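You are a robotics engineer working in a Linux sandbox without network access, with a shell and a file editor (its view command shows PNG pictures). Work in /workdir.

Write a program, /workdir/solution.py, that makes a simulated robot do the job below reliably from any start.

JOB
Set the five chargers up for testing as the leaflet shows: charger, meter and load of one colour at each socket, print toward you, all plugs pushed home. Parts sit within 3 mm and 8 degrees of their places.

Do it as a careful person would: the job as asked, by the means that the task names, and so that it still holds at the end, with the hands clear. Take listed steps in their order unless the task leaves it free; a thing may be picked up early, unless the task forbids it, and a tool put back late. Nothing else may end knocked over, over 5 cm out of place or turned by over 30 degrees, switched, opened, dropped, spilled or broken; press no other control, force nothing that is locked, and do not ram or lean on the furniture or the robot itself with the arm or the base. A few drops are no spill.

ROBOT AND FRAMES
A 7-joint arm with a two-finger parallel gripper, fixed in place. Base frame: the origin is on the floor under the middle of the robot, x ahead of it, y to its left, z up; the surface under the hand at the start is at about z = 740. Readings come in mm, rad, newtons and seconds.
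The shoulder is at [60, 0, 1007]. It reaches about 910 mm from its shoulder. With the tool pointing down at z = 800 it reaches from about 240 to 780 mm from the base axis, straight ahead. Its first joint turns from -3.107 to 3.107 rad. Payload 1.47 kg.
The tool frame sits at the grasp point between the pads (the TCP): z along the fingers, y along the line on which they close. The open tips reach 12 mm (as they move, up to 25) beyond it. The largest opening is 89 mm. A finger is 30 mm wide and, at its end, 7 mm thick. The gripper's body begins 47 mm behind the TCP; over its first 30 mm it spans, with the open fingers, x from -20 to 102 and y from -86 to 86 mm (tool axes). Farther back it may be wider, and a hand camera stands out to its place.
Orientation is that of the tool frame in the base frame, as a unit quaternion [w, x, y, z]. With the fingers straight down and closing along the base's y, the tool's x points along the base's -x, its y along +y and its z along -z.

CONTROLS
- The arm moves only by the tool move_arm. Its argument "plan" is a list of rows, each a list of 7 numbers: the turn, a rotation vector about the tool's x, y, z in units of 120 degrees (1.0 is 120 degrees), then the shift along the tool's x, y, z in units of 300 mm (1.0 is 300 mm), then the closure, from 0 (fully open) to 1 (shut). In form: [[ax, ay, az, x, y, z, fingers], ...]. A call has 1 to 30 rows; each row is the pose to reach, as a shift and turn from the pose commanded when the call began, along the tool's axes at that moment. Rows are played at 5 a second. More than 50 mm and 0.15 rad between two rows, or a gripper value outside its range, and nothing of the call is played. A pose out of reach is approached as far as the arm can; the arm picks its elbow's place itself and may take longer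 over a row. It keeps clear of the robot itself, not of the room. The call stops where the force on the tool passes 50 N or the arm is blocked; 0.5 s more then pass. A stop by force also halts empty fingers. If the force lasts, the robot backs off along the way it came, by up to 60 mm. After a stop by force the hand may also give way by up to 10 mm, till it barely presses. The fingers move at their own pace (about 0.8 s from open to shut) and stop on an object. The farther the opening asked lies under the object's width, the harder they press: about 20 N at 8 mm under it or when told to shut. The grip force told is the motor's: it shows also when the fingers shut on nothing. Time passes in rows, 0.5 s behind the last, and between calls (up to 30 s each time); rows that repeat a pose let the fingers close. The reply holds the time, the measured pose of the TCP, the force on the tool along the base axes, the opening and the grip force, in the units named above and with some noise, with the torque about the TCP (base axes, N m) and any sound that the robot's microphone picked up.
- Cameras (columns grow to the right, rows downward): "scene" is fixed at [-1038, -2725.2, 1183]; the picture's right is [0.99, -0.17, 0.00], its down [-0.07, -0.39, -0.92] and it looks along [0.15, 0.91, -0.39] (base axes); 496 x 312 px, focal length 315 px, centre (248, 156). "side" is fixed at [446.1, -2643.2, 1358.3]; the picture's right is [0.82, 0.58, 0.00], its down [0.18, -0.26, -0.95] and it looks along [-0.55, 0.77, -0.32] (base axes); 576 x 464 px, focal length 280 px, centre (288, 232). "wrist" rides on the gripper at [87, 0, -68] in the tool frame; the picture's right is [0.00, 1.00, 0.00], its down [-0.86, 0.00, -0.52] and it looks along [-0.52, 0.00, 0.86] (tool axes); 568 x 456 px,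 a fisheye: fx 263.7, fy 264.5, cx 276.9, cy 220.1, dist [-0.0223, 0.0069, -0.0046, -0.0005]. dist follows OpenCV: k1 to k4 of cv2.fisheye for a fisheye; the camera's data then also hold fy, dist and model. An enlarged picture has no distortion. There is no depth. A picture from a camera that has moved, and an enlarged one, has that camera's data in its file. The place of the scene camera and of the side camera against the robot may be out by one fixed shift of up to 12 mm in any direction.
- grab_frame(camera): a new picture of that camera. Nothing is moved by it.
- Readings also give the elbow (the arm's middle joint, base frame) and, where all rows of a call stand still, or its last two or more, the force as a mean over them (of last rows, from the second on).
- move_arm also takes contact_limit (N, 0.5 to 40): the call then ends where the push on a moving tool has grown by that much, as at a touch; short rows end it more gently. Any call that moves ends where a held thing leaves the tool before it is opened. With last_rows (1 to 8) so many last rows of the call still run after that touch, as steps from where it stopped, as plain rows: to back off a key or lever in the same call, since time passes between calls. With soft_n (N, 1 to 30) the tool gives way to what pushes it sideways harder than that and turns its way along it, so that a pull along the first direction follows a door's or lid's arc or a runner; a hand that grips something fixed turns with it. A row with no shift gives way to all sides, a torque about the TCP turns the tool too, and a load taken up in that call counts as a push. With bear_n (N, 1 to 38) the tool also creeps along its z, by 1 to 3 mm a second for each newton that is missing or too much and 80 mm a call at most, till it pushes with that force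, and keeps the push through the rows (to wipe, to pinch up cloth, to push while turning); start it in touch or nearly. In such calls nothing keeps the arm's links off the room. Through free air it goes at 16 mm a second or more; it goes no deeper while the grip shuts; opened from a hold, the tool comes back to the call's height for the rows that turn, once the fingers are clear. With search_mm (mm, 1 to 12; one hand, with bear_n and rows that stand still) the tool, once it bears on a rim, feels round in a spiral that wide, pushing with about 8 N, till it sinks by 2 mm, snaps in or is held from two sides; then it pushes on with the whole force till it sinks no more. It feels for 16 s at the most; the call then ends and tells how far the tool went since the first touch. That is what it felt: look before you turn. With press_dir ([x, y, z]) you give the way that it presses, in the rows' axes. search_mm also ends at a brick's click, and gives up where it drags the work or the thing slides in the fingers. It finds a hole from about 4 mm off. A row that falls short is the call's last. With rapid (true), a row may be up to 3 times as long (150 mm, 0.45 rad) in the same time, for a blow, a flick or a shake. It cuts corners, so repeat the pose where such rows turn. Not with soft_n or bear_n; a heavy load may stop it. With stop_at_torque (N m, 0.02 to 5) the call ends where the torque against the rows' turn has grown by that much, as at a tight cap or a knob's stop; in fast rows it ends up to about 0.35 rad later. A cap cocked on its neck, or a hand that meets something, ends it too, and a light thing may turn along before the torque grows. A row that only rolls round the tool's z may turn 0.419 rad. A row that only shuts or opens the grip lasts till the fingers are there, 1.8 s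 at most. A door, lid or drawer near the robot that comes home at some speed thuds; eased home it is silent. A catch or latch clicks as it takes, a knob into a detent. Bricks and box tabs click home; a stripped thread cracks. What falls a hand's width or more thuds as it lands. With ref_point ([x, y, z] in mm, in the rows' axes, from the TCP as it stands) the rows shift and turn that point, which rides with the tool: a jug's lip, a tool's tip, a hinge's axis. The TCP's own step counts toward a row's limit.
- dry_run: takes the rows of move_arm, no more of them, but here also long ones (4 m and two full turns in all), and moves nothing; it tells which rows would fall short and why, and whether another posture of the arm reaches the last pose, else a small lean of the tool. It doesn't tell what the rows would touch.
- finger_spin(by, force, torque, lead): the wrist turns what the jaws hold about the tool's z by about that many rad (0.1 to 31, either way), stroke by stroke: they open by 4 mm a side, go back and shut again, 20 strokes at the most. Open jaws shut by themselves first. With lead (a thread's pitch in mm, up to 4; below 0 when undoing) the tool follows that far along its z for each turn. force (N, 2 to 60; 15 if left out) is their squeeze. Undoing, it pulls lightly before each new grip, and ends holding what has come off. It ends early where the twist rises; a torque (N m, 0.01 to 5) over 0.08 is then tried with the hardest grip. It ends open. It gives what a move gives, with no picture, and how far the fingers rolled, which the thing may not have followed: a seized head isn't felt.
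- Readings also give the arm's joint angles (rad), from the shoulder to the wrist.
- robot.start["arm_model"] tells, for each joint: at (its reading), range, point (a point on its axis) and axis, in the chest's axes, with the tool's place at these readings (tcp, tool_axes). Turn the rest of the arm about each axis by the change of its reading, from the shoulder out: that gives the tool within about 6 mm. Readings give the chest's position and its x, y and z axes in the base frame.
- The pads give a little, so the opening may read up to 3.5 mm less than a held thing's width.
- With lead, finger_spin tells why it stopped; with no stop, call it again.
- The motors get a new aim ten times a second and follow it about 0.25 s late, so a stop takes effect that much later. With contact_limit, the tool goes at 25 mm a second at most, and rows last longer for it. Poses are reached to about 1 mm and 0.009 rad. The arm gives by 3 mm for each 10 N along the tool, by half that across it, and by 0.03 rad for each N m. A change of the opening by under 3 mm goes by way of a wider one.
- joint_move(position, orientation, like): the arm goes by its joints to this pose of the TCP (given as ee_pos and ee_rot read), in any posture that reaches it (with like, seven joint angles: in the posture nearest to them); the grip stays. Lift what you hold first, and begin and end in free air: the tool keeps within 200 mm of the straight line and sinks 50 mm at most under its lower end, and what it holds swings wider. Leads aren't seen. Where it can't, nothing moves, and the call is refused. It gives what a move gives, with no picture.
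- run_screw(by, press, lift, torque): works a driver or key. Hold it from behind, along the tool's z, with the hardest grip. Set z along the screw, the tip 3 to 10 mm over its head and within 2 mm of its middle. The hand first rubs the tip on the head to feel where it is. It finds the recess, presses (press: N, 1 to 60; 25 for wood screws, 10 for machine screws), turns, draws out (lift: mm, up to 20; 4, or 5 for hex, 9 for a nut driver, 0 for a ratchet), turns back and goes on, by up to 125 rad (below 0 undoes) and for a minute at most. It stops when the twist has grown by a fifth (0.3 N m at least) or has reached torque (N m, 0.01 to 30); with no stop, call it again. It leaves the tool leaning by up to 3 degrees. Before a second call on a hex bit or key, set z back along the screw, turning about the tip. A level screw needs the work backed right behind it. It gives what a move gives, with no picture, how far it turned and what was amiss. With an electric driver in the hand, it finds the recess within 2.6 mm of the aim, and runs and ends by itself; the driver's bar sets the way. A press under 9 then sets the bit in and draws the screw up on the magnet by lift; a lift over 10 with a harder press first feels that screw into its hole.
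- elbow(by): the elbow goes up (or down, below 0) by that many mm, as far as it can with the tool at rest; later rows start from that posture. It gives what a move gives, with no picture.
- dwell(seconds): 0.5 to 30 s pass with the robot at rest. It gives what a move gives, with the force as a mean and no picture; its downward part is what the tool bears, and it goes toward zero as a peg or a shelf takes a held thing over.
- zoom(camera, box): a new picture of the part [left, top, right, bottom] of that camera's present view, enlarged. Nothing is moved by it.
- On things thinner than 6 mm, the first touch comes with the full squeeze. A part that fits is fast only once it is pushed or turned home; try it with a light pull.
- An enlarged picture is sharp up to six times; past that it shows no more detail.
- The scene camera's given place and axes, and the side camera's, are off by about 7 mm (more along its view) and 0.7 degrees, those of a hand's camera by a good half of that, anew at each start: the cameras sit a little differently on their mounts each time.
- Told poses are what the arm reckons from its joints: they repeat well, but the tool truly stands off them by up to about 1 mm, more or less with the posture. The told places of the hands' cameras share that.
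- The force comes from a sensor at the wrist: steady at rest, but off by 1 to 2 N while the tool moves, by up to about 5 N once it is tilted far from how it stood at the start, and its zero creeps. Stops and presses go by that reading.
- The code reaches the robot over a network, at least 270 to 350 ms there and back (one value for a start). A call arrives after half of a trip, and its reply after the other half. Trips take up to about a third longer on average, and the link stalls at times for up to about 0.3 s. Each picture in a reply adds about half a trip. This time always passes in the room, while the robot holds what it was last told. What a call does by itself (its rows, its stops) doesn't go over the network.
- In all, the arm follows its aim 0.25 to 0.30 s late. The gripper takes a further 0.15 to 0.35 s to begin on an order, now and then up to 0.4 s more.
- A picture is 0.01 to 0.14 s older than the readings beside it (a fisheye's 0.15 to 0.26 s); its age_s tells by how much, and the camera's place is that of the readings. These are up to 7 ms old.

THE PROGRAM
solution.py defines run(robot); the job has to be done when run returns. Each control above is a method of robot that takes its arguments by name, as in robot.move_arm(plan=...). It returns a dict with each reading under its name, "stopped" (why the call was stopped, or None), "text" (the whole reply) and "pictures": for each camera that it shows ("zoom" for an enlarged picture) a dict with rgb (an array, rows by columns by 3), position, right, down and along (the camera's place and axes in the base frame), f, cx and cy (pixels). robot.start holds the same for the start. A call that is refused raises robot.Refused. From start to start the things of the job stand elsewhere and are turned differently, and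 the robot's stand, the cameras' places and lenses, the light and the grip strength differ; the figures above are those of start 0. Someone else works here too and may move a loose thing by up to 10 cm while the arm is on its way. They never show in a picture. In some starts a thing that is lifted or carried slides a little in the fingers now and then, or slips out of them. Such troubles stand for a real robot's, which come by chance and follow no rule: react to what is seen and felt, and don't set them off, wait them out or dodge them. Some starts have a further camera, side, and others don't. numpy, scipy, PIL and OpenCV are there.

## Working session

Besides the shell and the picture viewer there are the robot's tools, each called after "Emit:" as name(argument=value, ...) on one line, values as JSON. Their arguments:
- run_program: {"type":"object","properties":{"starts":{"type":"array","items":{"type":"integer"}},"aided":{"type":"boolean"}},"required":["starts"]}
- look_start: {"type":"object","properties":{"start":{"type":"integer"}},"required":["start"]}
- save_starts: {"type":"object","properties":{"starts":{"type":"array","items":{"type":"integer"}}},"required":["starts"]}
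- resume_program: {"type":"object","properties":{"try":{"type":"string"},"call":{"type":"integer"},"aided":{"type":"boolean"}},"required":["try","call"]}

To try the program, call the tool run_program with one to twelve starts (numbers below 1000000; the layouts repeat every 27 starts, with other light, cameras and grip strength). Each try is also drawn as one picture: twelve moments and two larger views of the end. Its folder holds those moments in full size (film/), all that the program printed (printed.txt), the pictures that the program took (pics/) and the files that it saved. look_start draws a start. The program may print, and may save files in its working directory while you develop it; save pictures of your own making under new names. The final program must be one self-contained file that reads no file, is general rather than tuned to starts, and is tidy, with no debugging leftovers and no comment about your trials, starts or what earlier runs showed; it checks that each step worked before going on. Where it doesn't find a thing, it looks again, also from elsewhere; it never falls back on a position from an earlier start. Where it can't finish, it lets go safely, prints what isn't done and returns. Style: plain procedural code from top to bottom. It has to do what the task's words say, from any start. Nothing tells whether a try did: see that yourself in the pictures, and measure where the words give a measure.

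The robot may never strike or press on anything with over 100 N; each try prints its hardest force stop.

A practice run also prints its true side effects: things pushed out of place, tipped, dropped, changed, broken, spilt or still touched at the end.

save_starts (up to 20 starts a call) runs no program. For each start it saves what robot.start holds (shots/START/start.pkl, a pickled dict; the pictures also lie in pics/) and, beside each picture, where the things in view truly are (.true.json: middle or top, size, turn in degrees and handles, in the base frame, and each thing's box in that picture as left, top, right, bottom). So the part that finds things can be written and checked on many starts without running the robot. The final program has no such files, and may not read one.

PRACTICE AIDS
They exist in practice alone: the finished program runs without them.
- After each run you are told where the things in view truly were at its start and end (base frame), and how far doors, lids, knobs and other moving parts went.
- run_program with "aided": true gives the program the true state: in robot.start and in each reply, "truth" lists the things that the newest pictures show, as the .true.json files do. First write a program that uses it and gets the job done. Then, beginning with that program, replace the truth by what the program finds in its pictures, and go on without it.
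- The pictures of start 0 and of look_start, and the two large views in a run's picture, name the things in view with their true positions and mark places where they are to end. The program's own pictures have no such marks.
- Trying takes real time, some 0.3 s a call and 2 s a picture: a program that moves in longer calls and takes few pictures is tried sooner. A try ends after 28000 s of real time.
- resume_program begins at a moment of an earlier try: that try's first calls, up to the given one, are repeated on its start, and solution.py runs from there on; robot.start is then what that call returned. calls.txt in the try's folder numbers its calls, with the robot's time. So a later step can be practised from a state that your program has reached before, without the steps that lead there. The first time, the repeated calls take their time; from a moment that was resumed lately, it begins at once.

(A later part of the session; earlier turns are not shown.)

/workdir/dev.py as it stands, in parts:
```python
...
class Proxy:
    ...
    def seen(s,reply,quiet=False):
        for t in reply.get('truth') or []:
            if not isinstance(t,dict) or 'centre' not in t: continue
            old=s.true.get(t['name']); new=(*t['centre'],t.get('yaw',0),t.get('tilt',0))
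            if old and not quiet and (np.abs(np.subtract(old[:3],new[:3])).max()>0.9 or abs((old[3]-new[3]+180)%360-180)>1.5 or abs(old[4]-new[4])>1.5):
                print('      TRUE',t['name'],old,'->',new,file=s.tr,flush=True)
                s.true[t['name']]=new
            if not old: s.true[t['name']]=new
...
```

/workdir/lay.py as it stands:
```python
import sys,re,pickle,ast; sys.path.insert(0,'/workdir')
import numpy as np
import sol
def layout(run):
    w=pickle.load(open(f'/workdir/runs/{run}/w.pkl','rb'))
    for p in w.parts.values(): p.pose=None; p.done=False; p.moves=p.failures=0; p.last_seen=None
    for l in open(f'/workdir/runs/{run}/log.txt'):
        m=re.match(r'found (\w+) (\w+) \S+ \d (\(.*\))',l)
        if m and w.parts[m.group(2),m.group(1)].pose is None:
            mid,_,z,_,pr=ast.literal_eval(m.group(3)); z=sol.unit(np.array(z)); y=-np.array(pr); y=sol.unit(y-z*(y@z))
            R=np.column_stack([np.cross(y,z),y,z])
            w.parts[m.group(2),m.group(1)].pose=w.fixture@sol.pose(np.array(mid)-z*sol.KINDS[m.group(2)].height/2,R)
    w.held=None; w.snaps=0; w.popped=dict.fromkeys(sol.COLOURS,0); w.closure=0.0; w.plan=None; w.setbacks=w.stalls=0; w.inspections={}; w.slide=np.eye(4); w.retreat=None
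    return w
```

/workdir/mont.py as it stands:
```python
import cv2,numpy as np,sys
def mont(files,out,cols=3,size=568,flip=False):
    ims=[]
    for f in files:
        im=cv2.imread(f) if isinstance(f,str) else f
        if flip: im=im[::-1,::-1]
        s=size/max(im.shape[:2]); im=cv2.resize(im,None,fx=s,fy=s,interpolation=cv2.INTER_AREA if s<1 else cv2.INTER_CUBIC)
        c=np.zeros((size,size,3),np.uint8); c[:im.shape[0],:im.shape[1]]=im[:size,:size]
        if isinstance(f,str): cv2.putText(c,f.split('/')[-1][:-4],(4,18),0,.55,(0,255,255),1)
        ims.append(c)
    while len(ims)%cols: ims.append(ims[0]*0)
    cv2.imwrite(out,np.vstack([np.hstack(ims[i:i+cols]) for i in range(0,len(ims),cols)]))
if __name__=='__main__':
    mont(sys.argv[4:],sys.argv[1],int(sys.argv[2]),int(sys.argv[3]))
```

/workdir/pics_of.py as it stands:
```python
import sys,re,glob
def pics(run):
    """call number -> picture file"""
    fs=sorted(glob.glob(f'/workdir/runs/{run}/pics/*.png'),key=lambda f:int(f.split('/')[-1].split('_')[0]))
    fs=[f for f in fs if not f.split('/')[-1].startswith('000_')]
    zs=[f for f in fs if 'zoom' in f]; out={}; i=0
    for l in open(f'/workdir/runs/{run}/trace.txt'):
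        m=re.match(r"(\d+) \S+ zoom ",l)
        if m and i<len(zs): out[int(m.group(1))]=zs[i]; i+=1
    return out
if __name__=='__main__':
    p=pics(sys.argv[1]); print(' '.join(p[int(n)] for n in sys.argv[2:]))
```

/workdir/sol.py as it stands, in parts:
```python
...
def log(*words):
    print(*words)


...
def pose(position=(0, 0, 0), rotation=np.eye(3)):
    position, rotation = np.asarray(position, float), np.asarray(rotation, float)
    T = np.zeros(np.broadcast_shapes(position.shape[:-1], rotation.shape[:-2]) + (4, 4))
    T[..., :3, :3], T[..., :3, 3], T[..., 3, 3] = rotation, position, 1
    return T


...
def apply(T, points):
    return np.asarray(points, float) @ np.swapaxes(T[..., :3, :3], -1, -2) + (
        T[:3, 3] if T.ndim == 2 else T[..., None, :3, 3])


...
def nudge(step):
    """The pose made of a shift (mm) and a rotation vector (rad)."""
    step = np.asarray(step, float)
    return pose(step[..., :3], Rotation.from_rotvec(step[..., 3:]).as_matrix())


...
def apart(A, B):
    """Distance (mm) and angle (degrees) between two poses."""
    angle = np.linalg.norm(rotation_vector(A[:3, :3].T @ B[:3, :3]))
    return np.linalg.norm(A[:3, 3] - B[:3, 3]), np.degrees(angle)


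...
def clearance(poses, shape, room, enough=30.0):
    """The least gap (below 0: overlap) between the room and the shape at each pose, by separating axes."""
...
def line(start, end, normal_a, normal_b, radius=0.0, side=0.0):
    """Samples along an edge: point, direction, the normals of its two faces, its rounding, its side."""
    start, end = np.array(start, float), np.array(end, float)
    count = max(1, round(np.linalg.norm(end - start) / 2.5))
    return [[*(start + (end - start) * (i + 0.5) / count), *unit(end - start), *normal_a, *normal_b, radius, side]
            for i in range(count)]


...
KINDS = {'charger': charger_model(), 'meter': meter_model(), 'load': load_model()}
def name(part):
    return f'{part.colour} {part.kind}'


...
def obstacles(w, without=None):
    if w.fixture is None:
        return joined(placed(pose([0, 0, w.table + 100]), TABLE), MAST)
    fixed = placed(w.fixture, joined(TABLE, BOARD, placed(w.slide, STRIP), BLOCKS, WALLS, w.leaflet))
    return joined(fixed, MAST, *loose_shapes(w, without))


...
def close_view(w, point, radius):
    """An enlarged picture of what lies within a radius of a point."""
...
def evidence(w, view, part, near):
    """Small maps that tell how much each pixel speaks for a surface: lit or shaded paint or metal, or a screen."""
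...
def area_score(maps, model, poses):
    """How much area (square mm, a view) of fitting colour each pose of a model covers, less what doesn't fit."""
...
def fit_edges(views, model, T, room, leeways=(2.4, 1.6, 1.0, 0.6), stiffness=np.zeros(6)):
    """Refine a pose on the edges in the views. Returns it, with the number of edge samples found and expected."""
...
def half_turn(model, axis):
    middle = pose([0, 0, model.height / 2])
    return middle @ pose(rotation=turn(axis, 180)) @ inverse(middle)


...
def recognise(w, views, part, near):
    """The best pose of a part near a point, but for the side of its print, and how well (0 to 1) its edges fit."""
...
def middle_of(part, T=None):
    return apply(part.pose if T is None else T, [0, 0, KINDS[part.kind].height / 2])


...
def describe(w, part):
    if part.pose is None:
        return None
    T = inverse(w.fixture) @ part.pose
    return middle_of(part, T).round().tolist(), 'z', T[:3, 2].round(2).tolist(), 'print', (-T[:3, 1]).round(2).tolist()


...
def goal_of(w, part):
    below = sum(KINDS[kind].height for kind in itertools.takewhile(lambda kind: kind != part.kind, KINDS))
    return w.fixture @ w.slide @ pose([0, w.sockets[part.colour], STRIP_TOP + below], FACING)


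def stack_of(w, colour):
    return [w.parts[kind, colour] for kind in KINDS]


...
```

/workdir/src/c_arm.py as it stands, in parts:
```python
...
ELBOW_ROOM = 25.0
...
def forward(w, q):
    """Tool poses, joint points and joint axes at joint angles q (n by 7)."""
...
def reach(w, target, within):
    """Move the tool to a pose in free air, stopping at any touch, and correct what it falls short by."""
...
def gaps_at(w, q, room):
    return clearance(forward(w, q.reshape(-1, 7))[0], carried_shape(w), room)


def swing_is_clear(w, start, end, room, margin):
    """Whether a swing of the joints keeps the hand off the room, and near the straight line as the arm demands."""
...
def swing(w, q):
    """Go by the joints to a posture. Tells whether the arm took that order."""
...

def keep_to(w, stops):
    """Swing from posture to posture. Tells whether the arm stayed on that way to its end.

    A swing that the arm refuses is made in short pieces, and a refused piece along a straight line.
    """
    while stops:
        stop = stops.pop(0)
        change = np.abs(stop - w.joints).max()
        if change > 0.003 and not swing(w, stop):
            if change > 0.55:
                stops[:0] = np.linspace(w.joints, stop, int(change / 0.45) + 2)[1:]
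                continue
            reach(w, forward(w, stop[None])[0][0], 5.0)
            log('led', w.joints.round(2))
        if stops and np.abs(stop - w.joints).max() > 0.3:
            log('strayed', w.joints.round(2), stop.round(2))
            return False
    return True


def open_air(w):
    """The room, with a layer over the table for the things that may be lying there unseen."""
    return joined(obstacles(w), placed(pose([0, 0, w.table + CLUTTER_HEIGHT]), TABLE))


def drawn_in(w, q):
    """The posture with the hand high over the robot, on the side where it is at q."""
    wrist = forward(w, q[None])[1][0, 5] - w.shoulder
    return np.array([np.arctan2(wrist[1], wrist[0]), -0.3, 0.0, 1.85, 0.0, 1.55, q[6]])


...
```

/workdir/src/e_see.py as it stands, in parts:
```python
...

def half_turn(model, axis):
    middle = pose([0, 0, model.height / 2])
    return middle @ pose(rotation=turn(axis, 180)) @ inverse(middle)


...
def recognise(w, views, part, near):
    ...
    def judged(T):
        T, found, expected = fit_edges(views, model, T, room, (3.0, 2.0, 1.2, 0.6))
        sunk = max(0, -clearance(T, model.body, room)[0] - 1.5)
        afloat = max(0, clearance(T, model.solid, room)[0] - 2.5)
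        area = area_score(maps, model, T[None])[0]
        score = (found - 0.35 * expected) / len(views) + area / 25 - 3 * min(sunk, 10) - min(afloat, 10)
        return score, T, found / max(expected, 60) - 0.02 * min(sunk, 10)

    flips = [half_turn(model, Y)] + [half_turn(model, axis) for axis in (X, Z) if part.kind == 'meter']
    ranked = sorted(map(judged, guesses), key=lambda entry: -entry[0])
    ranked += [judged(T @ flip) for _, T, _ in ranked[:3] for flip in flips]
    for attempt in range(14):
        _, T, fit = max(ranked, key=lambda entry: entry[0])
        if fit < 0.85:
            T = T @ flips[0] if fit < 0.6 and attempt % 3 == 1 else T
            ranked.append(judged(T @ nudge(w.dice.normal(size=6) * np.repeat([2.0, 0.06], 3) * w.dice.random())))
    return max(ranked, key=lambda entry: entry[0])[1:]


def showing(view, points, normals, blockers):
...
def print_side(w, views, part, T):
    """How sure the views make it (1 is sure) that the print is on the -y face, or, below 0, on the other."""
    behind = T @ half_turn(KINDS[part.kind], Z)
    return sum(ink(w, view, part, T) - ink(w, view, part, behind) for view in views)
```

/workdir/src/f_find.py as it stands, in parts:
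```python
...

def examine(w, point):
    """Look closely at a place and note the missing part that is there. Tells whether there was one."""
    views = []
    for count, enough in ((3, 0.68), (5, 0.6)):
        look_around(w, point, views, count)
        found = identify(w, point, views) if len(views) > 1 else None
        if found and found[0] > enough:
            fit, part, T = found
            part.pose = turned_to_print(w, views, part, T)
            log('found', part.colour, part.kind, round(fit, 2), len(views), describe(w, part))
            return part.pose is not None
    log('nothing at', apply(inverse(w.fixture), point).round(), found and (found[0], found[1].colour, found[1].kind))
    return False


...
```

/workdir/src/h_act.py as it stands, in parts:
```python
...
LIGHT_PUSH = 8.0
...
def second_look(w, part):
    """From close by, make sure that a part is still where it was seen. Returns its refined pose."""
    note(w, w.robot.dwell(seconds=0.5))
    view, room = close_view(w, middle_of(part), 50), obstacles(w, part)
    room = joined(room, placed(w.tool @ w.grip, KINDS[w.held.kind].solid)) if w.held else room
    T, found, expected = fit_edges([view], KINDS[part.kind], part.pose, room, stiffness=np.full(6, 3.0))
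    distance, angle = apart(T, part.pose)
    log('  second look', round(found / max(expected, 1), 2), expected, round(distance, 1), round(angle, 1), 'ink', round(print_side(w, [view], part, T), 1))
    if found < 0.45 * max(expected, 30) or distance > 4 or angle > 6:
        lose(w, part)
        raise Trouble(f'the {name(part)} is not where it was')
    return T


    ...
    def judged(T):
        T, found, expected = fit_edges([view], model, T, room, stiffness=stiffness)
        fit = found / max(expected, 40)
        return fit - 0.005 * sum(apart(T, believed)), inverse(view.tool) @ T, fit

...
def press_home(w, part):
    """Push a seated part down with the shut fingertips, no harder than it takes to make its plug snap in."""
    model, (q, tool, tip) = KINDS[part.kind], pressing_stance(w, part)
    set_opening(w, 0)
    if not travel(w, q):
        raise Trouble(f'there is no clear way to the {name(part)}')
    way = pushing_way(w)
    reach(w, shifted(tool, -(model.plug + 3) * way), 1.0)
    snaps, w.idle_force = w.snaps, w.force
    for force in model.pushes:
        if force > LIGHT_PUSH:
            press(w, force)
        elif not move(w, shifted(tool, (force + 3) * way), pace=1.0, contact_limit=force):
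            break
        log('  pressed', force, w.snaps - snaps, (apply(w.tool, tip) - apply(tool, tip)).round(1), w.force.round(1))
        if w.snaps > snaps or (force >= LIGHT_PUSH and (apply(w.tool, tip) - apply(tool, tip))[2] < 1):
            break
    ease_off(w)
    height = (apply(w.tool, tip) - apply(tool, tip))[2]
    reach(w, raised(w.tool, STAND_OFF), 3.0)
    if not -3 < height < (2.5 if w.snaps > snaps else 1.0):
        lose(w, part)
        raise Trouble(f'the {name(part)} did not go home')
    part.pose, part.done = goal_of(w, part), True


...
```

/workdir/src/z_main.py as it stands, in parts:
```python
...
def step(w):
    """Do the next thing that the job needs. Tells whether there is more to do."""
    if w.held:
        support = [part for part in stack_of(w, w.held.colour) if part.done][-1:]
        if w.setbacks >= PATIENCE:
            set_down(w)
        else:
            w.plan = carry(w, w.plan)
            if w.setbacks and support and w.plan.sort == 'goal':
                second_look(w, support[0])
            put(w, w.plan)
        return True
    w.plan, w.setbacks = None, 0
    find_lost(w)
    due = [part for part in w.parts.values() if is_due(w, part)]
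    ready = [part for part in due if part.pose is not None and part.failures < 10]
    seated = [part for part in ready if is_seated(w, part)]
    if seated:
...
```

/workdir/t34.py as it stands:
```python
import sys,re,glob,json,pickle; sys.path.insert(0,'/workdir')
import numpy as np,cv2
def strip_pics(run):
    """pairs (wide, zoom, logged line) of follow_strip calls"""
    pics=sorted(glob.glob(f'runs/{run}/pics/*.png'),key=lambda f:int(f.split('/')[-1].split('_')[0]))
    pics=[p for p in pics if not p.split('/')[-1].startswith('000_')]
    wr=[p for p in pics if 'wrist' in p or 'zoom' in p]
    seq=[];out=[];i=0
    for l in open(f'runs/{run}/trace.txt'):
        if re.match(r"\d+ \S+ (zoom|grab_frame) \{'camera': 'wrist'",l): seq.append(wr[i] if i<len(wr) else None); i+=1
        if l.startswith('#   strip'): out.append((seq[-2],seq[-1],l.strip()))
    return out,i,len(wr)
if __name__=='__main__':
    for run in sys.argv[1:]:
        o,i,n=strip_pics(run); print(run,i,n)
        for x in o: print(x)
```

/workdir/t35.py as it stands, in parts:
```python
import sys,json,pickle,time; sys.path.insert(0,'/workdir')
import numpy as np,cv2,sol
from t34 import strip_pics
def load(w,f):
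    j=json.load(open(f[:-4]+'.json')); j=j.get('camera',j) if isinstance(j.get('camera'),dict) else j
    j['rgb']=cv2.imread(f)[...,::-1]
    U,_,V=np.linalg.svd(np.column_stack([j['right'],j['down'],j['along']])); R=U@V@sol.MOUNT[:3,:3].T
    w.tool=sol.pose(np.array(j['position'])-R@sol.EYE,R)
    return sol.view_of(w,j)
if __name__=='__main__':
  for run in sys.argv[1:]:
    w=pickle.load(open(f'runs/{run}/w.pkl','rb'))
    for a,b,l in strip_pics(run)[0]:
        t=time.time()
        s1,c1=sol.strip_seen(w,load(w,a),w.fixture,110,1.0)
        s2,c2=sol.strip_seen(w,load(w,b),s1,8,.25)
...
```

```bash
cd /workdir && python3 mont.py v/m1.png 3 500 $(python3 pics_of.py 039_start120 80 83 87 398 431 442)
```

```text
(no output)
```

View /workdir/v/m1.png

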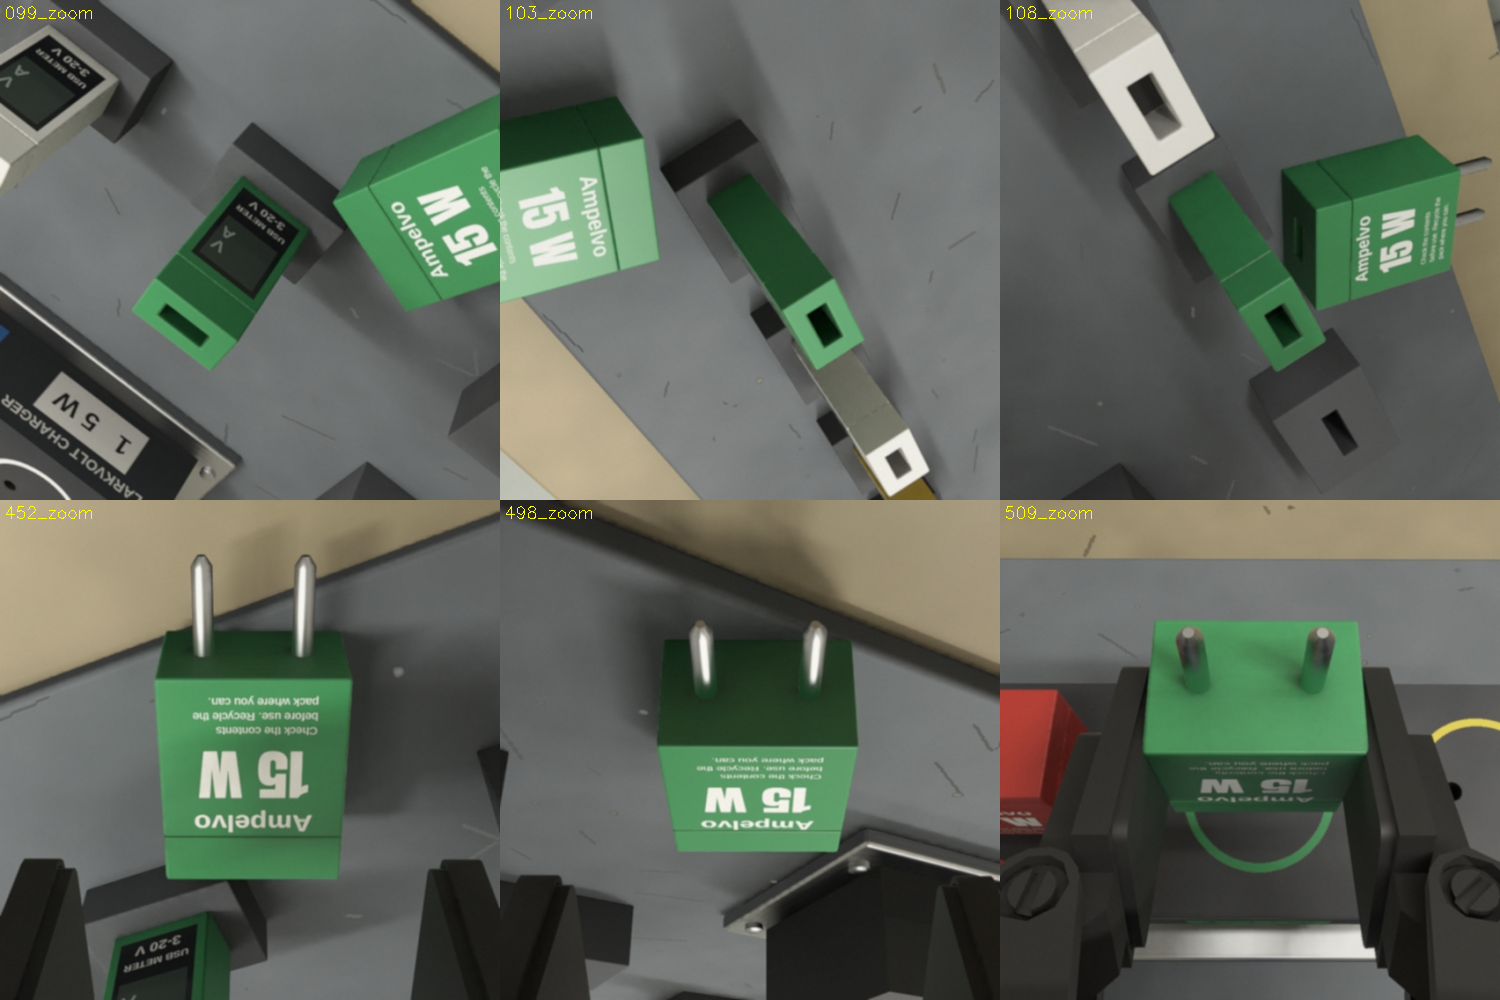

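```bash
cd /workdir && sed -n '553,582p' runs/039_start120/trace.txt | grep "zoom\|#" | cut -c1-120; python3 mont.py v/m1.png 3 500 $(python3 pics_of.py 039_start120 $(sed -n '566,582p' runs/039_start120/trace.txt | grep "zoom" | cut -d' ' -f1))
```

```text
# PRINT Setback: the green charger did not go home.
466 None zoom {'camera': 'wrist', 'box': [141, 49, 430, 338]} None None  None None  
#   strip [-0.35 -0.4 ] -0.27 0.43
479 None zoom {'camera': 'wrist', 'box': [204, 147, 346, 290]} None None  None None  
482 None zoom {'camera': 'wrist', 'box': [205, 148, 347, 290]} None None  None None  
487 None zoom {'camera': 'wrist', 'box': [204, 147, 346, 289]} None None  None None  
# found green charger 0.73 3 ([-1.0, -64.0, 72.0], 'z', [-0.0, 0.0, 1.0], 'print', [-1.0, 0.08, -0.0])
```

View /workdir/v/m1.png

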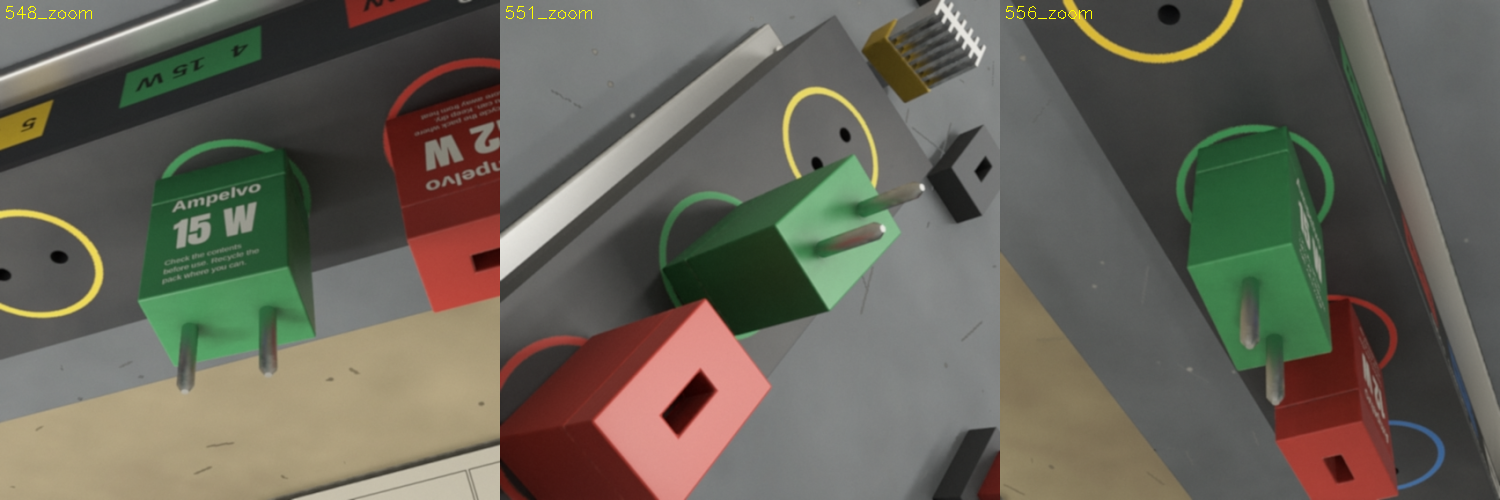

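```bash
cd /workdir && cat > t40.py <<'E'
import sys,numpy as np,sol,time,pickle
from sol import *
from lay import layout
from t35 import load
from pics_of import pics
np.set_printoptions(precision=2,suppress=True,linewidth=200)
run='039_start120'; P=pics(run); w=layout(run); w.opening=88.7
part=w.parts['charger','green']; w.parts['charger','red'].pose=goal_of(w,w.parts['charger','red']); part.pose=None
views=[load(w,P[n]) for n in (479,482,487)]
G=goal_of(w,part); model=KINDS['charger']; room=obstacles(w,part)
maps=[evidence(w,v,part,middle_of(part,G)) for v in views]
for T in (G,G@half_turn(model,Y)):
    T,f,e=fit_edges(views,model,T,room,(3,2,1.2,.6)); part.pose=T
    print(describe(w,part),f,e,(f-.35*e)/3,area_score(maps,model,T[None])/25,clearance(T,model.body,room),clearance(T,model.solid,room))
part.pose=None
for i in range(4):
    T,fit=recognise(w,views,part,middle_of(part,G)+np.random.randn(3)*5); part.pose=T; print(describe(w,part),fit); part.pose=None
E
timeout 300 python3 t40.py
```

```text
([-1.0, -64.0, 74.0], 'z', [-0.01, 0.0, 1.0], 'print', [-1.0, 0.08, -0.01]) 288.0158379613756 405 48.755279320458534 [49.2] [0.63] [-18.31]
([-1.0, -64.0, 74.0], 'z', [0.0, -0.0, -1.0], 'print', [-1.0, 0.08, -0.0]) 358.1712803942038 447 67.24042679806793 [52.81] [0.57] [0.57]
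([-1.0, -64.0, 74.0], 'z', [-0.01, -0.0, 1.0], 'print', [-1.0, 0.08, -0.01]) 0.7370628990926721
([-1.0, -64.0, 74.0], 'z', [0.0, -0.0, -1.0], 'print', [-1.0, 0.08, -0.0]) 0.8022704338248693
([-1.0, -64.0, 74.0], 'z', [-0.01, -0.0, 1.0], 'print', [1.0, -0.08, 0.01]) 0.7214750642722394
([-1.0, -64.0, 74.0], 'z', [0.0, -0.0, -1.0], 'print', [-1.0, 0.08, -0.0]) 0.8059059276979834
```

```bash
cd /workdir && for r in 108 129; do grep "red charger" -A1 runs/039_start$r/log.txt | cut -c1-140| head -14; done; grep -n "a move was stopped" -B14 -A6 runs/039_start114/trace.txt | cut -c1-210; grep -n "no clear way" -B8 runs/039_start138/trace.txt | cut -c1-210
```

```text
found red charger 0.89 3 ([-107.0, 231.0, 25.0], 'z', [0.4, -0.92, -0.0], 'print', [-0.01, -0.0, 1.0])
found green charger 0.87 3 ([-187.0, 179.0, 20.0], 'z', [0.92, -0.4, 0.0], 'print', [-0.0, -0.0, 1.0])
--
874 red charger -> flat cost 4.5 36.0 50.0 [0, 0]
  second look 0.29 116 0.5 1.0 ink 1.0
PRINT Setback: the red charger is not where it was.
  strip [-0.1 -0.4] 0.13 0.57
found red charger 0.87 3 ([-107.0, 231.0, 20.0], 'z', [0.36, -0.93, 0.0], 'print', [-0.01, -0.0, 1.0])
942 red charger -> flat cost 6.0 46.0 60.0 [20, 20]
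  second look 1.0 94 0.1 0.2 ink 1.0
--
1004 red charger -> goal cost 2.1 36.0 50.0 [60, 30]
  second look 0.93 126 0.9 0.7 ink 1.0
--
found red charger 0.84 3 ([-40.0, 291.0, 20.0], 'z', [-0.74, 0.67, -0.01], 'print', [-0.01, -0.01, 1.0])
found red meter 0.89 3 ([-150.0, -130.0, 47.0], 'z', [-0.01, 0.0, 1.0], 'print', [-1.0, -0.0, -0.01])
--
479 red charger -> goal cost 3.0 36.0 50.0 [30, 60]
  second look 0.12 110 0.0 0.1 ink -0.6
PRINT Setback: the red charger is not where it was.
  strip [-0.   0.1] 0.07 0.57
found red charger 0.85 3 ([-66.0, 307.0, 20.0], 'z', [-0.7, 0.72, -0.01], 'print', [-0.0, 0.01, 1.0])
532 green charger -> holder cost 5.3 36.0 50.0 [50, 40]
--
817 red charger -> flat cost 2.2 36.0 50.0 [10, 10]
  second look 0.99 104 0.5 0.4 ink 1.0
--
884 red charger -> goal cost 2.7 36.0 50.0 [30, 60]
485-420 917.5 move_arm {'bear_n': 27.5, 'soft_n': 2.4, 'rows': 9, 'to': [0.0, 0.0, 0.0, 1.0]} [356.9, 498.1, 860.1] [-0.003, 0.923, 0.386, -0.004]  [-0.4, -2.0, 27.5] 0.0  heard: snap
486-#   pressed 27.0 1 [ 1.   1.8 -0.6] [-0.4 -2.  27.5]
487-421 920.3 move_arm {'bear_n': 2.0, 'soft_n': 2.4, 'rows': 9, 'to': [0.0, 0.0, 0.0, 1.0]} [354.6, 494.3, 860.4] [0.003, 0.922, 0.387, -0.014]  [0.3, 1.2, 2.5] 0.0  
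488-422 924.0 move_arm {'contact_limit': 5.0, 'rows': 6, 'to': [-1.7, -0.3, -60.0, 1.0]} [354.7, 493.6, 919.1] [0.003, 0.922, 0.386, -0.015]  [0.5, -0.3, 0.6] 0.0  
489-# 924 green charger -> flat cost 1.7 36.0 50.0 [0, 0]
490-423 956.5 move_arm {'rows': 4, 'to': [0.0, 0.0, 0.0, 0.44]} [354.7, 493.6, 919.0] [0.003, 0.922, 0.386, -0.015]  [0.1, -0.2, 0.4] 50.1  
491-424 958.2 joint_move {'like': [1.28, 0.28, -0.02, 1.93, 0.01, 0.93, -0.02]} [221.3, 504.2, 885.6] [-0.001, 0.806, 0.592, -0.002] [1.241, 0.283, 0.019, 1.925, -0.003, 0.935, -0.005] [0.3, 0.0, 0.1] 50.1  
492-425 959.5 joint_move {'like': [1.27, 0.36, -0.01, 1.97, 0.01, 0.81, -0.02]} [221.5, 504.4, 835.6] [-0.001, 0.806, 0.592, -0.002] [1.234, 0.361, 0.028, 1.97, -0.009, 0.812, 0.0] [0.3, -0.2, 0.1] 50.1  
493-426 960.9 dwell {'seconds': 0.5} [221.6, 504.4, 835.8] [-0.001, 0.806, 0.592, -0.001]  [0.2, -0.1, 0.7] 50.1  
494-427 None zoom {'camera': 'wrist', 'box': [201, 145, 349, 292]} None None  None None  
495-#   second look 0.98 122 0.2 0.4 ink 1.0
496-428 963.7 move_arm {'contact_limit': 5.0, 'rows': 4, 'to': [0.6, -0.4, 15.3, 0.44]} [221.3, 505.9, 820.7] [-0.001, 0.803, 0.596, -0.002]  [0.1, -0.1, 0.6] 50.1  
497-429 965.9 move_arm {'contact_limit': 5.0, 'rows': 6, 'to': [-0.9, 0.4, 45.2, 0.44]} [220.8, 504.8, 794.7] [0.0, 0.803, 0.596, -0.001]  [-0.3, -0.4, 1.7] 50.1 stopped in row 3: the force on the tool changed 
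498-430 967.7 move_arm {'rows': 4, 'to': [0.0, 0.0, 0.0, 0.44]} [221.1, 504.9, 794.7] [-0.001, 0.804, 0.595, -0.001]  [0.4, -0.2, 1.0] 50.1  
499:# PRINT Setback: a move was stopped: stopped in row 3: the force on the tool changed by as much as was asked; the commanded pose now lies on the row's line, as far along as the tool got.
500-431 969.5 move_arm {'rows': 4, 'to': [1.0, -0.2, -26.0, 0.44]} [221.0, 505.8, 820.1] [0.001, 0.803, 0.596, -0.006]  [0.6, -0.1, 0.5] 50.1  
501-432 971.0 joint_move {'like': [1.26, 0.31, 0.0, 1.93, 0.01, 0.91, -0.02]} [220.5, 505.7, 870.9] [-0.001, 0.804, 0.595, -0.005] [1.213, 0.312, 0.051, 1.929, -0.01, 0.909, -0.005] [0.5, -0.3, 0.9] 50.1  
502-433 975.1 joint_move {'like': [0.08, 0.25, 0.85, 1.69, -0.01, 1.29, -2.71]} [383.6, 414.9, 1015.9] [-0.057, -0.239, 0.967, 0.068] [0.091, 0.25, 0.838, 1.691, -0.005, 1.286, -2.71] [0.6, 0.0, 0.6] 50.1  
503-434 976.5 dwell {'seconds': 0.5} [383.6, 414.9, 1015.9] [-0.057, -0.238, 0.967, 0.068]  [0.2, 0.0, 0.4] 50.1  
504-435 None zoom {'camera': 'wrist', 'box': [122, 47, 410, 336]} None None  None None  
505-#   strip [0.25 0.1 ] 0.13 0.52
417-360 765.6 joint_move {'like': [0.15, -0.01, 0.17, 2.27, 0.0, 0.87, 0.17]} [479.5, 137.1, 896.5] [-0.002, 0.997, 0.071, 0.005] [0.546, -0.012, -0.232, 2.272, -0.002, 0.869, 0.175] [0.1, 0.0, -0.4] 60.5  
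418-# strayed [ 0.55 -0.01 -0.23  2.27 -0.    0.87  0.18] [ 0.15 -0.01  0.17  2.27  0.    0.87  0.17]
419-361 767.2 joint_move {'like': [0.15, -0.01, 0.17, 2.27, 0.0, 0.87, 0.17]} [479.5, 137.1, 896.5] [-0.002, 0.997, 0.071, 0.005] [0.546, -0.012, -0.232, 2.272, -0.002, 0.869, 0.175] [0.2, -0.5, -0.5] 60.5  
420-# strayed [ 0.55 -0.01 -0.23  2.27 -0.    0.87  0.18] [ 0.15 -0.01  0.17  2.27  0.    0.87  0.17]
421-362 768.8 joint_move {'like': [0.15, -0.01, 0.17, 2.27, 0.0, 0.87, 0.17]} [479.5, 137.1, 896.5] [-0.002, 0.997, 0.071, 0.005] [0.546, -0.012, -0.232, 2.272, -0.002, 0.869, 0.175] [0.2, -0.2, -0.5] 60.5  
422-# strayed [ 0.55 -0.01 -0.23  2.27 -0.    0.87  0.18] [ 0.15 -0.01  0.17  2.27  0.    0.87  0.17]
423-363 770.5 joint_move {'like': [0.15, -0.01, 0.17, 2.27, 0.0, 0.87, 0.17]} [479.5, 137.1, 896.5] [-0.002, 0.997, 0.071, 0.005] [0.546, -0.012, -0.232, 2.272, -0.002, 0.869, 0.175] [0.4, 0.0, -0.5] 60.5  
424-# strayed [ 0.55 -0.01 -0.23  2.27 -0.    0.87  0.18] [ 0.15 -0.01  0.17  2.27  0.    0.87  0.17]
425:# PRINT Setback: there is no clear way to the red charger.
```

```bash
cd /workdir && cat > t41.py <<'E'
import re,glob,collections
last=collections.Counter()
for f in sorted(glob.glob('runs/03[0-9]_*/log.txt')):
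    L=open(f).read().split('\n'); kind=None
    for i,l in enumerate(L):
        m=re.match(r'\d+ \w+ (\w+) ->',l)
        if m: kind=m.group(1)
        if l.startswith('  pressed') and not L[i+1].startswith('  pressed'):
            _,force,snaps=l.split()[:3]
            last[kind,float(force),int(snaps)>0]+=1
            if int(snaps)==0: print(f[5:-8],kind,l,'|',L[i+1][:60])
for k in sorted(last): print(k,last[k])
E
python3 t41.py
```

```text
032_start121 charger   pressed 18.0 0 [2.  0.8 0.7] [-2.   0.  12.9] | PRINT Setback: the white charger did not go home.
032_start83 charger   pressed 18.0 0 [2.  2.4 1. ] [ 0.7 -0.7 14.2] | PRINT Setback: the red charger did not go home.
038_start111 charger   pressed 18.0 0 [ 2.7 -1.5  0.4] [-0.6  0.8 14.1] | 1023 green charger -> flat cost 4.1 46.0 60.0 [1, 0]
038_start131 load   pressed 8.0 0 [-0. -0.  0.] [0.2 0.6 0.6] | 2066 yellow load -> goal cost 0.1 28.0 42.0 [0, 0]
039_start108 charger   pressed 18.0 0 [1.8 0.4 0.8] [-2.  -1.4 13.4] | 604 green charger -> flat cost 2.3 36.0 50.0 [0, 0]
039_start120 charger   pressed 18.0 0 [ 3.  -0.9  0.9] [-1.5 -0.1 13.5] | PRINT Setback: the red charger did not go home.
039_start120 charger   pressed 38.0 0 [ 7.8 -3.8 15.8] [ 1.6  1.6 38.3] | PRINT Setback: the green charger did not go home.
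039_start120 charger   pressed 38.0 0 [ 4.2 -0.5  2. ] [ 0.4  0.3 37.6] | PRINT Setback: the green charger did not go home.
('charger', 4.0, True) 1
('charger', 18.0, False) 5
('charger', 18.0, True) 56
('charger', 27.0, True) 65
('charger', 38.0, False) 2
('load', 3.0, True) 110
('load', 4.5, True) 7
('load', 8.0, False) 1
```

```bash
cd /workdir && python3 - <<'E'
def edit(p,*pairs):
    s=open(p).read()
    for a,b in pairs:
        assert s.count(a)==1,(p,a,s.count(a))
        s=s.replace(a,b)
    open(p,'w').write(s)
edit('src/h_act.py',
("""        log('  pressed', force, w.snaps - snaps, (apply(w.tool, tip) - apply(tool, tip)).round(1), w.force.round(1))
        if w.snaps > snaps or (force >= LIGHT_PUSH and (apply(w.tool, tip) - apply(tool, tip))[2] < 1):
            break
""","""        log('  pressed', force, w.snaps - snaps, (apply(w.tool, tip) - apply(tool, tip)).round(1), w.force.round(1))
        height = (apply(w.tool, tip) - apply(tool, tip))[2]
        was_home = part.kind != 'charger' and force >= LIGHT_PUSH and height < 1
        if w.snaps > snaps or was_home or height > model.plug - 2:
            break
"""),
('''    """From close by, make sure that a part is still where it was seen. Returns its refined pose."""
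''','''    """From close by, make sure that a part is where it was seen, and not end for end. Returns its refined pose."""
'''),
("""    view, room = close_view(w, middle_of(part), 50), obstacles(w, part)
""","""    model, view, room = KINDS[part.kind], close_view(w, middle_of(part), 50), obstacles(w, part)
"""),
("""    T, found, expected = fit_edges([view], KINDS[part.kind], part.pose, room, stiffness=np.full(6, 3.0))
    distance, angle = apart(T, part.pose)
""","""    (T, found, expected), reverse = [fit_edges([view], model, guess, room, stiffness=np.full(6, 3.0))
                                     for guess in (part.pose, part.pose @ half_turn(model, Y))]
    (distance, angle), lead = apart(T, part.pose), support(found, expected) - support(*reverse[1:])
"""),
("round(angle, 1), 'ink', round(print_side(w, [view], part, T), 1))\n    if found < 0.45 * max(expected, 30) or distance > 4 or angle > 6:",
 "round(angle, 1), 'lead', round(lead), 'ink', round(print_side(w, [view], part, T), 1))\n    if found < 0.45 * max(expected, 30) or distance > 4 or angle > 6 or lead < -8:"),
)
edit('src/e_see.py',
("def half_turn(model, axis):",'''def support(found, expected):
    """How much the edge samples of a fit speak for it, the missing ones counting against it."""
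    return found - 0.35 * expected


def half_turn(model, axis):'''),
("score = (found - 0.35 * expected) / len(views)","score = support(found, expected) / len(views)"),
("""            T = T @ flips[0] if fit < 0.6 and attempt % 3 == 1 else T
            ranked.append(judged(T @ nudge(w.dice.normal(size=6) * np.repeat([2.0, 0.06], 3) * w.dice.random())))
    return max(ranked, key=lambda entry: entry[0])[1:]
""","""            T = T @ flips[0] if fit < 0.6 and attempt % 3 == 1 else T
            ranked.append(judged(T @ nudge(w.dice.normal(size=6) * np.repeat([2.0, 0.06], 3) * w.dice.random())))
    best = max(ranked, key=lambda entry: entry[0])
    return max([best] + [judged(best[1] @ flip) for flip in flips], key=lambda entry: entry[0])[1:]
"""))
edit('src/f_find.py',
("def examine(w, point):","def examine(w, point, centred=False):"),
("""            fit, part, T = found
""","""            fit, part, T = found
            if not centred and np.linalg.norm(middle_of(part, T) - point) > 25:
                log('recentred', name(part), round(np.linalg.norm(middle_of(part, T) - point)))
                return examine(w, middle_of(part, T), True)
"""))
edit('src/z_main.py',
("support = [part for part in stack_of(w, w.held.colour) if part.done][-1:]","below = [part for part in stack_of(w, w.held.colour) if part.done]"),
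("if w.setbacks and support and w.plan.sort","if w.setbacks and below and w.plan.sort"),
("second_look(w, support[0])","second_look(w, below[-1])"))
s=open('src/c_arm.py').read()
a=s.index('def keep_to'); b=s.index('def open_air')
s=s[:a]+'''def keep_to(w, stops):
    """Swing from posture to posture. Tells whether the arm stayed on a clear way to its end.

    A swing that the arm refuses is made in short pieces, and a refused piece along a straight line.
    """
    while stops:
        stop = stops.pop(0)
        change = np.abs(stop - w.joints).max()
        refused = change > 0.003 and not swing(w, stop)
        if refused and change > 0.55:
            stops[:0] = np.linspace(w.joints, stop, int(change / 0.45) + 2)[1:]
            continue
        if refused:
            reach(w, forward(w, stop[None])[0][0], 5.0)
            log('led', w.joints.round(2))
        if stops and np.abs(stop - w.joints).max() > 0.3 and (refused or not may_swing(w, w.joints, stops[0])):
            log('strayed', w.joints.round(2), stop.round(2))
            return False
    return True


'''+s[b:]
a=s.index('def drawn_in')
s=s[:a]+'''def may_swing(w, start, end):
    """Whether a swing stays in the open air or, where one of its ends is among the things, keeps off them."""
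    ends = np.array([start, end])
    if gaps_at(w, ends, open_air(w)).min() > ELBOW_ROOM:
        return swing_is_clear(w, start, end, open_air(w), ELBOW_ROOM)
    return swing_is_clear(w, start, end, obstacles(w), min(10, gaps_at(w, ends, obstacles(w)).min() - 2))


'''+s[a:]
open('src/c_arm.py','w').write(s)
E
./build.sh && timeout 300 python3 t40.py; grep -n "def ways_up" -A18 src/c_arm.py
```

```text
([-1.0, -64.0, 74.0], 'z', [-0.01, 0.0, 1.0], 'print', [-1.0, 0.08, -0.01]) 288.0158379613756 405 48.755279320458534 [49.2] [0.63] [-18.31]
([-1.0, -64.0, 74.0], 'z', [0.0, -0.0, -1.0], 'print', [-1.0, 0.08, -0.0]) 358.1712803942038 447 67.24042679806793 [52.81] [0.57] [0.57]
([-1.0, -64.0, 74.0], 'z', [0.0, -0.0, -1.0], 'print', [-1.0, 0.08, -0.0]) 0.8036292619669346
([-1.0, -64.0, 74.0], 'z', [0.01, 0.0, -1.0], 'print', [-1.0, 0.08, -0.0]) 0.8209182344658559
([-1.0, -64.0, 74.0], 'z', [0.0, -0.0, -1.0], 'print', [1.0, -0.08, 0.0]) 0.8033752401006297
([-1.0, -64.0, 74.0], 'z', [0.0, -0.0, -1.0], 'print', [-1.0, 0.08, -0.0]) 0.8049988804795395
269:def ways_up(w, q):
270-    """The postures in the open air to which the arm can rise from q: straight up, or drawn in over the robot."""
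271-    tool, high, ups = forward(w, q[None])[0][0], drawn_in(w, q), [q]
272-    for height in (50.0, 100.0, 160.0):
273-        others = postures(w, raised(tool, height))
274-        ups += [others[np.abs(others - q).max(1).argmin()]] if len(others) else []
275-    margin = min(10, gaps_at(w, q, obstacles(w))[0] - 2)
276-
277-    def reached(up):
278-        return (gaps_at(w, up, open_air(w))[0] > ELBOW_ROOM + 1
279-                and (up is q or swing_is_clear(w, q, up, obstacles(w), margin)))
280-
281-    ups = list(filter(reached, ups + [q + 0.4 * (high - q), high]))
282-    return ups or list(itertools.islice(filter(reached, q + 0.6 * w.dice.random((300, 7)) * (high - q)), 3))
283-
284-
285-def detours(w, ups, downs):
286-    """Ways from one set of postures to another, as lists of stops: first straight ones, low before high, then bent."""
287-    pairs = sorted(itertools.product(range(len(ups)), range(len(downs))), key=lambda pair: (max(pair), sum(pair)))
```

```bash
cd /workdir && python3 - <<'E'
s=open('src/c_arm.py').read()
a='''    margin = min(10, gaps_at(w, q, obstacles(w))[0] - 2)

    def reached(up):
        return (gaps_at(w, up, open_air(w))[0] > ELBOW_ROOM + 1
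                and (up is q or swing_is_clear(w, q, up, obstacles(w), margin)))
'''
b='''
    def reached(up):
        return gaps_at(w, up, open_air(w))[0] > ELBOW_ROOM + 1 and (up is q or may_swing(w, q, up))
'''
assert a in s
open('src/c_arm.py','w').write(s.replace(a,b))
E
./build.sh; cat > t42.py <<'E'
import sys,numpy as np,sol,time,pickle,re
from sol import *
from lay import layout
from t35 import load
from pics_of import pics
# lead of first second looks (part still as first found)
for run in sys.argv[1:]:
    P=pics(run); w=layout(run); L=open(f'runs/{run}/trace.txt').read().split('\n'); seen=set(); out=[]
    for i,l in enumerate(L):
        m=re.match(r'# \d+ (\w+) (\w+) -> \w+ cost \S+ \S+ (\S+)',l)
        if m: part=w.parts[m.group(2),m.group(1)]; w.opening=float(m.group(3))
        if l.startswith('#   second look') and name(part) not in seen:
            seen.add(name(part)); v=load(w,P[int(L[i-1].split()[0])]); model=KINDS[part.kind]; room=obstacles(w,part)
            r=[fit_edges([v],model,g,room,stiffness=np.full(6,3.)) for g in (part.pose,part.pose@half_turn(model,Y))]
            out.append(f'{part.kind[0]}{r[0][1]/max(r[0][2],1):.2f}/{support(*r[0][1:])-support(*r[1][1:]):.0f}'); part.pose=goal_of(w,part)
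    print(run,*out,flush=True)
E
timeout 550 python3 t42.py 039_start{120,108,114,116,129,130,138,148}
```

```text
039_start120 c0.68/19 c0.28/-17 c0.68/15 c0.74/21 c0.81/21 m0.99/10 m0.92/5 m0.95/9 m0.77/3 m0.82/4 l0.87/112 l0.87/124 l0.94/114 l0.92/114 l0.93/115
039_start108 c0.94/17 c0.79/23 c0.75/32 c0.65/22 c0.52/24 m0.51/-6 m0.59/1 m0.44/-5 m0.37/-0 m0.53/-0 l0.83/114 l0.92/112 l0.45/47 l0.52/34 l0.60/73
039_start114 c0.68/17 c0.60/18 c0.77/21 c0.97/27 c0.53/16 m0.95/7 m0.93/6 m0.93/5 m0.93/4 m0.77/-1 l0.93/123 l0.90/107 l0.95/116 l0.71/83 l0.65/76
039_start116 c0.74/11 c0.49/19 c0.80/19 c0.99/25 c0.66/18 m0.67/8 m0.60/7 m0.99/6 m0.96/4 m0.46/-5 l0.85/117 l0.66/80 l0.51/43 l0.93/121 l0.90/100
039_start129 c0.80/17 c0.14/5 c0.98/31 c0.80/30 c0.76/34 m0.99/10 m0.94/8 m0.98/9 m0.99/11 m0.88/11 l0.95/101 l0.71/102 l0.26/4 l0.83/111 l0.65/33
039_start130 c0.96/18 c0.94/19 c0.70/23 c0.96/24 c0.73/26 m0.55/6 m0.73/4 m0.70/8 m0.00/0 m0.59/-2 l0.92/137 l0.79/109 l0.98/105 l0.96/113 l0.94/52
039_start138 c0.53/23 c0.18/10 c0.68/12 c0.85/27 c0.96/23 m0.90/12 m0.91/6 m0.53/7 m0.90/5 m0.74/6 l0.76/106 l0.87/119 l0.44/43 l0.59/54 l0.54/58
039_start148 c0.66/14 c0.57/20 c0.13/-0 c0.94/20 c0.94/17 m0.75/10 m0.39/4 m0.72/12 m0.75/12 m0.63/5 l0.85/93 l0.61/71 l0.71/92 l0.54/37 l0.89/104
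```

```bash
cd /workdir && timeout 560 python3 t29.py 039_start120 039_start130 039_start138 038_start111
```

```text
039_start120 19 moves 0 bad 0.7
039_start130 22 moves 0 bad 0.8
039_start138 20 moves 0 bad 1.0
038_start111 20 moves 0 bad 1.0
```

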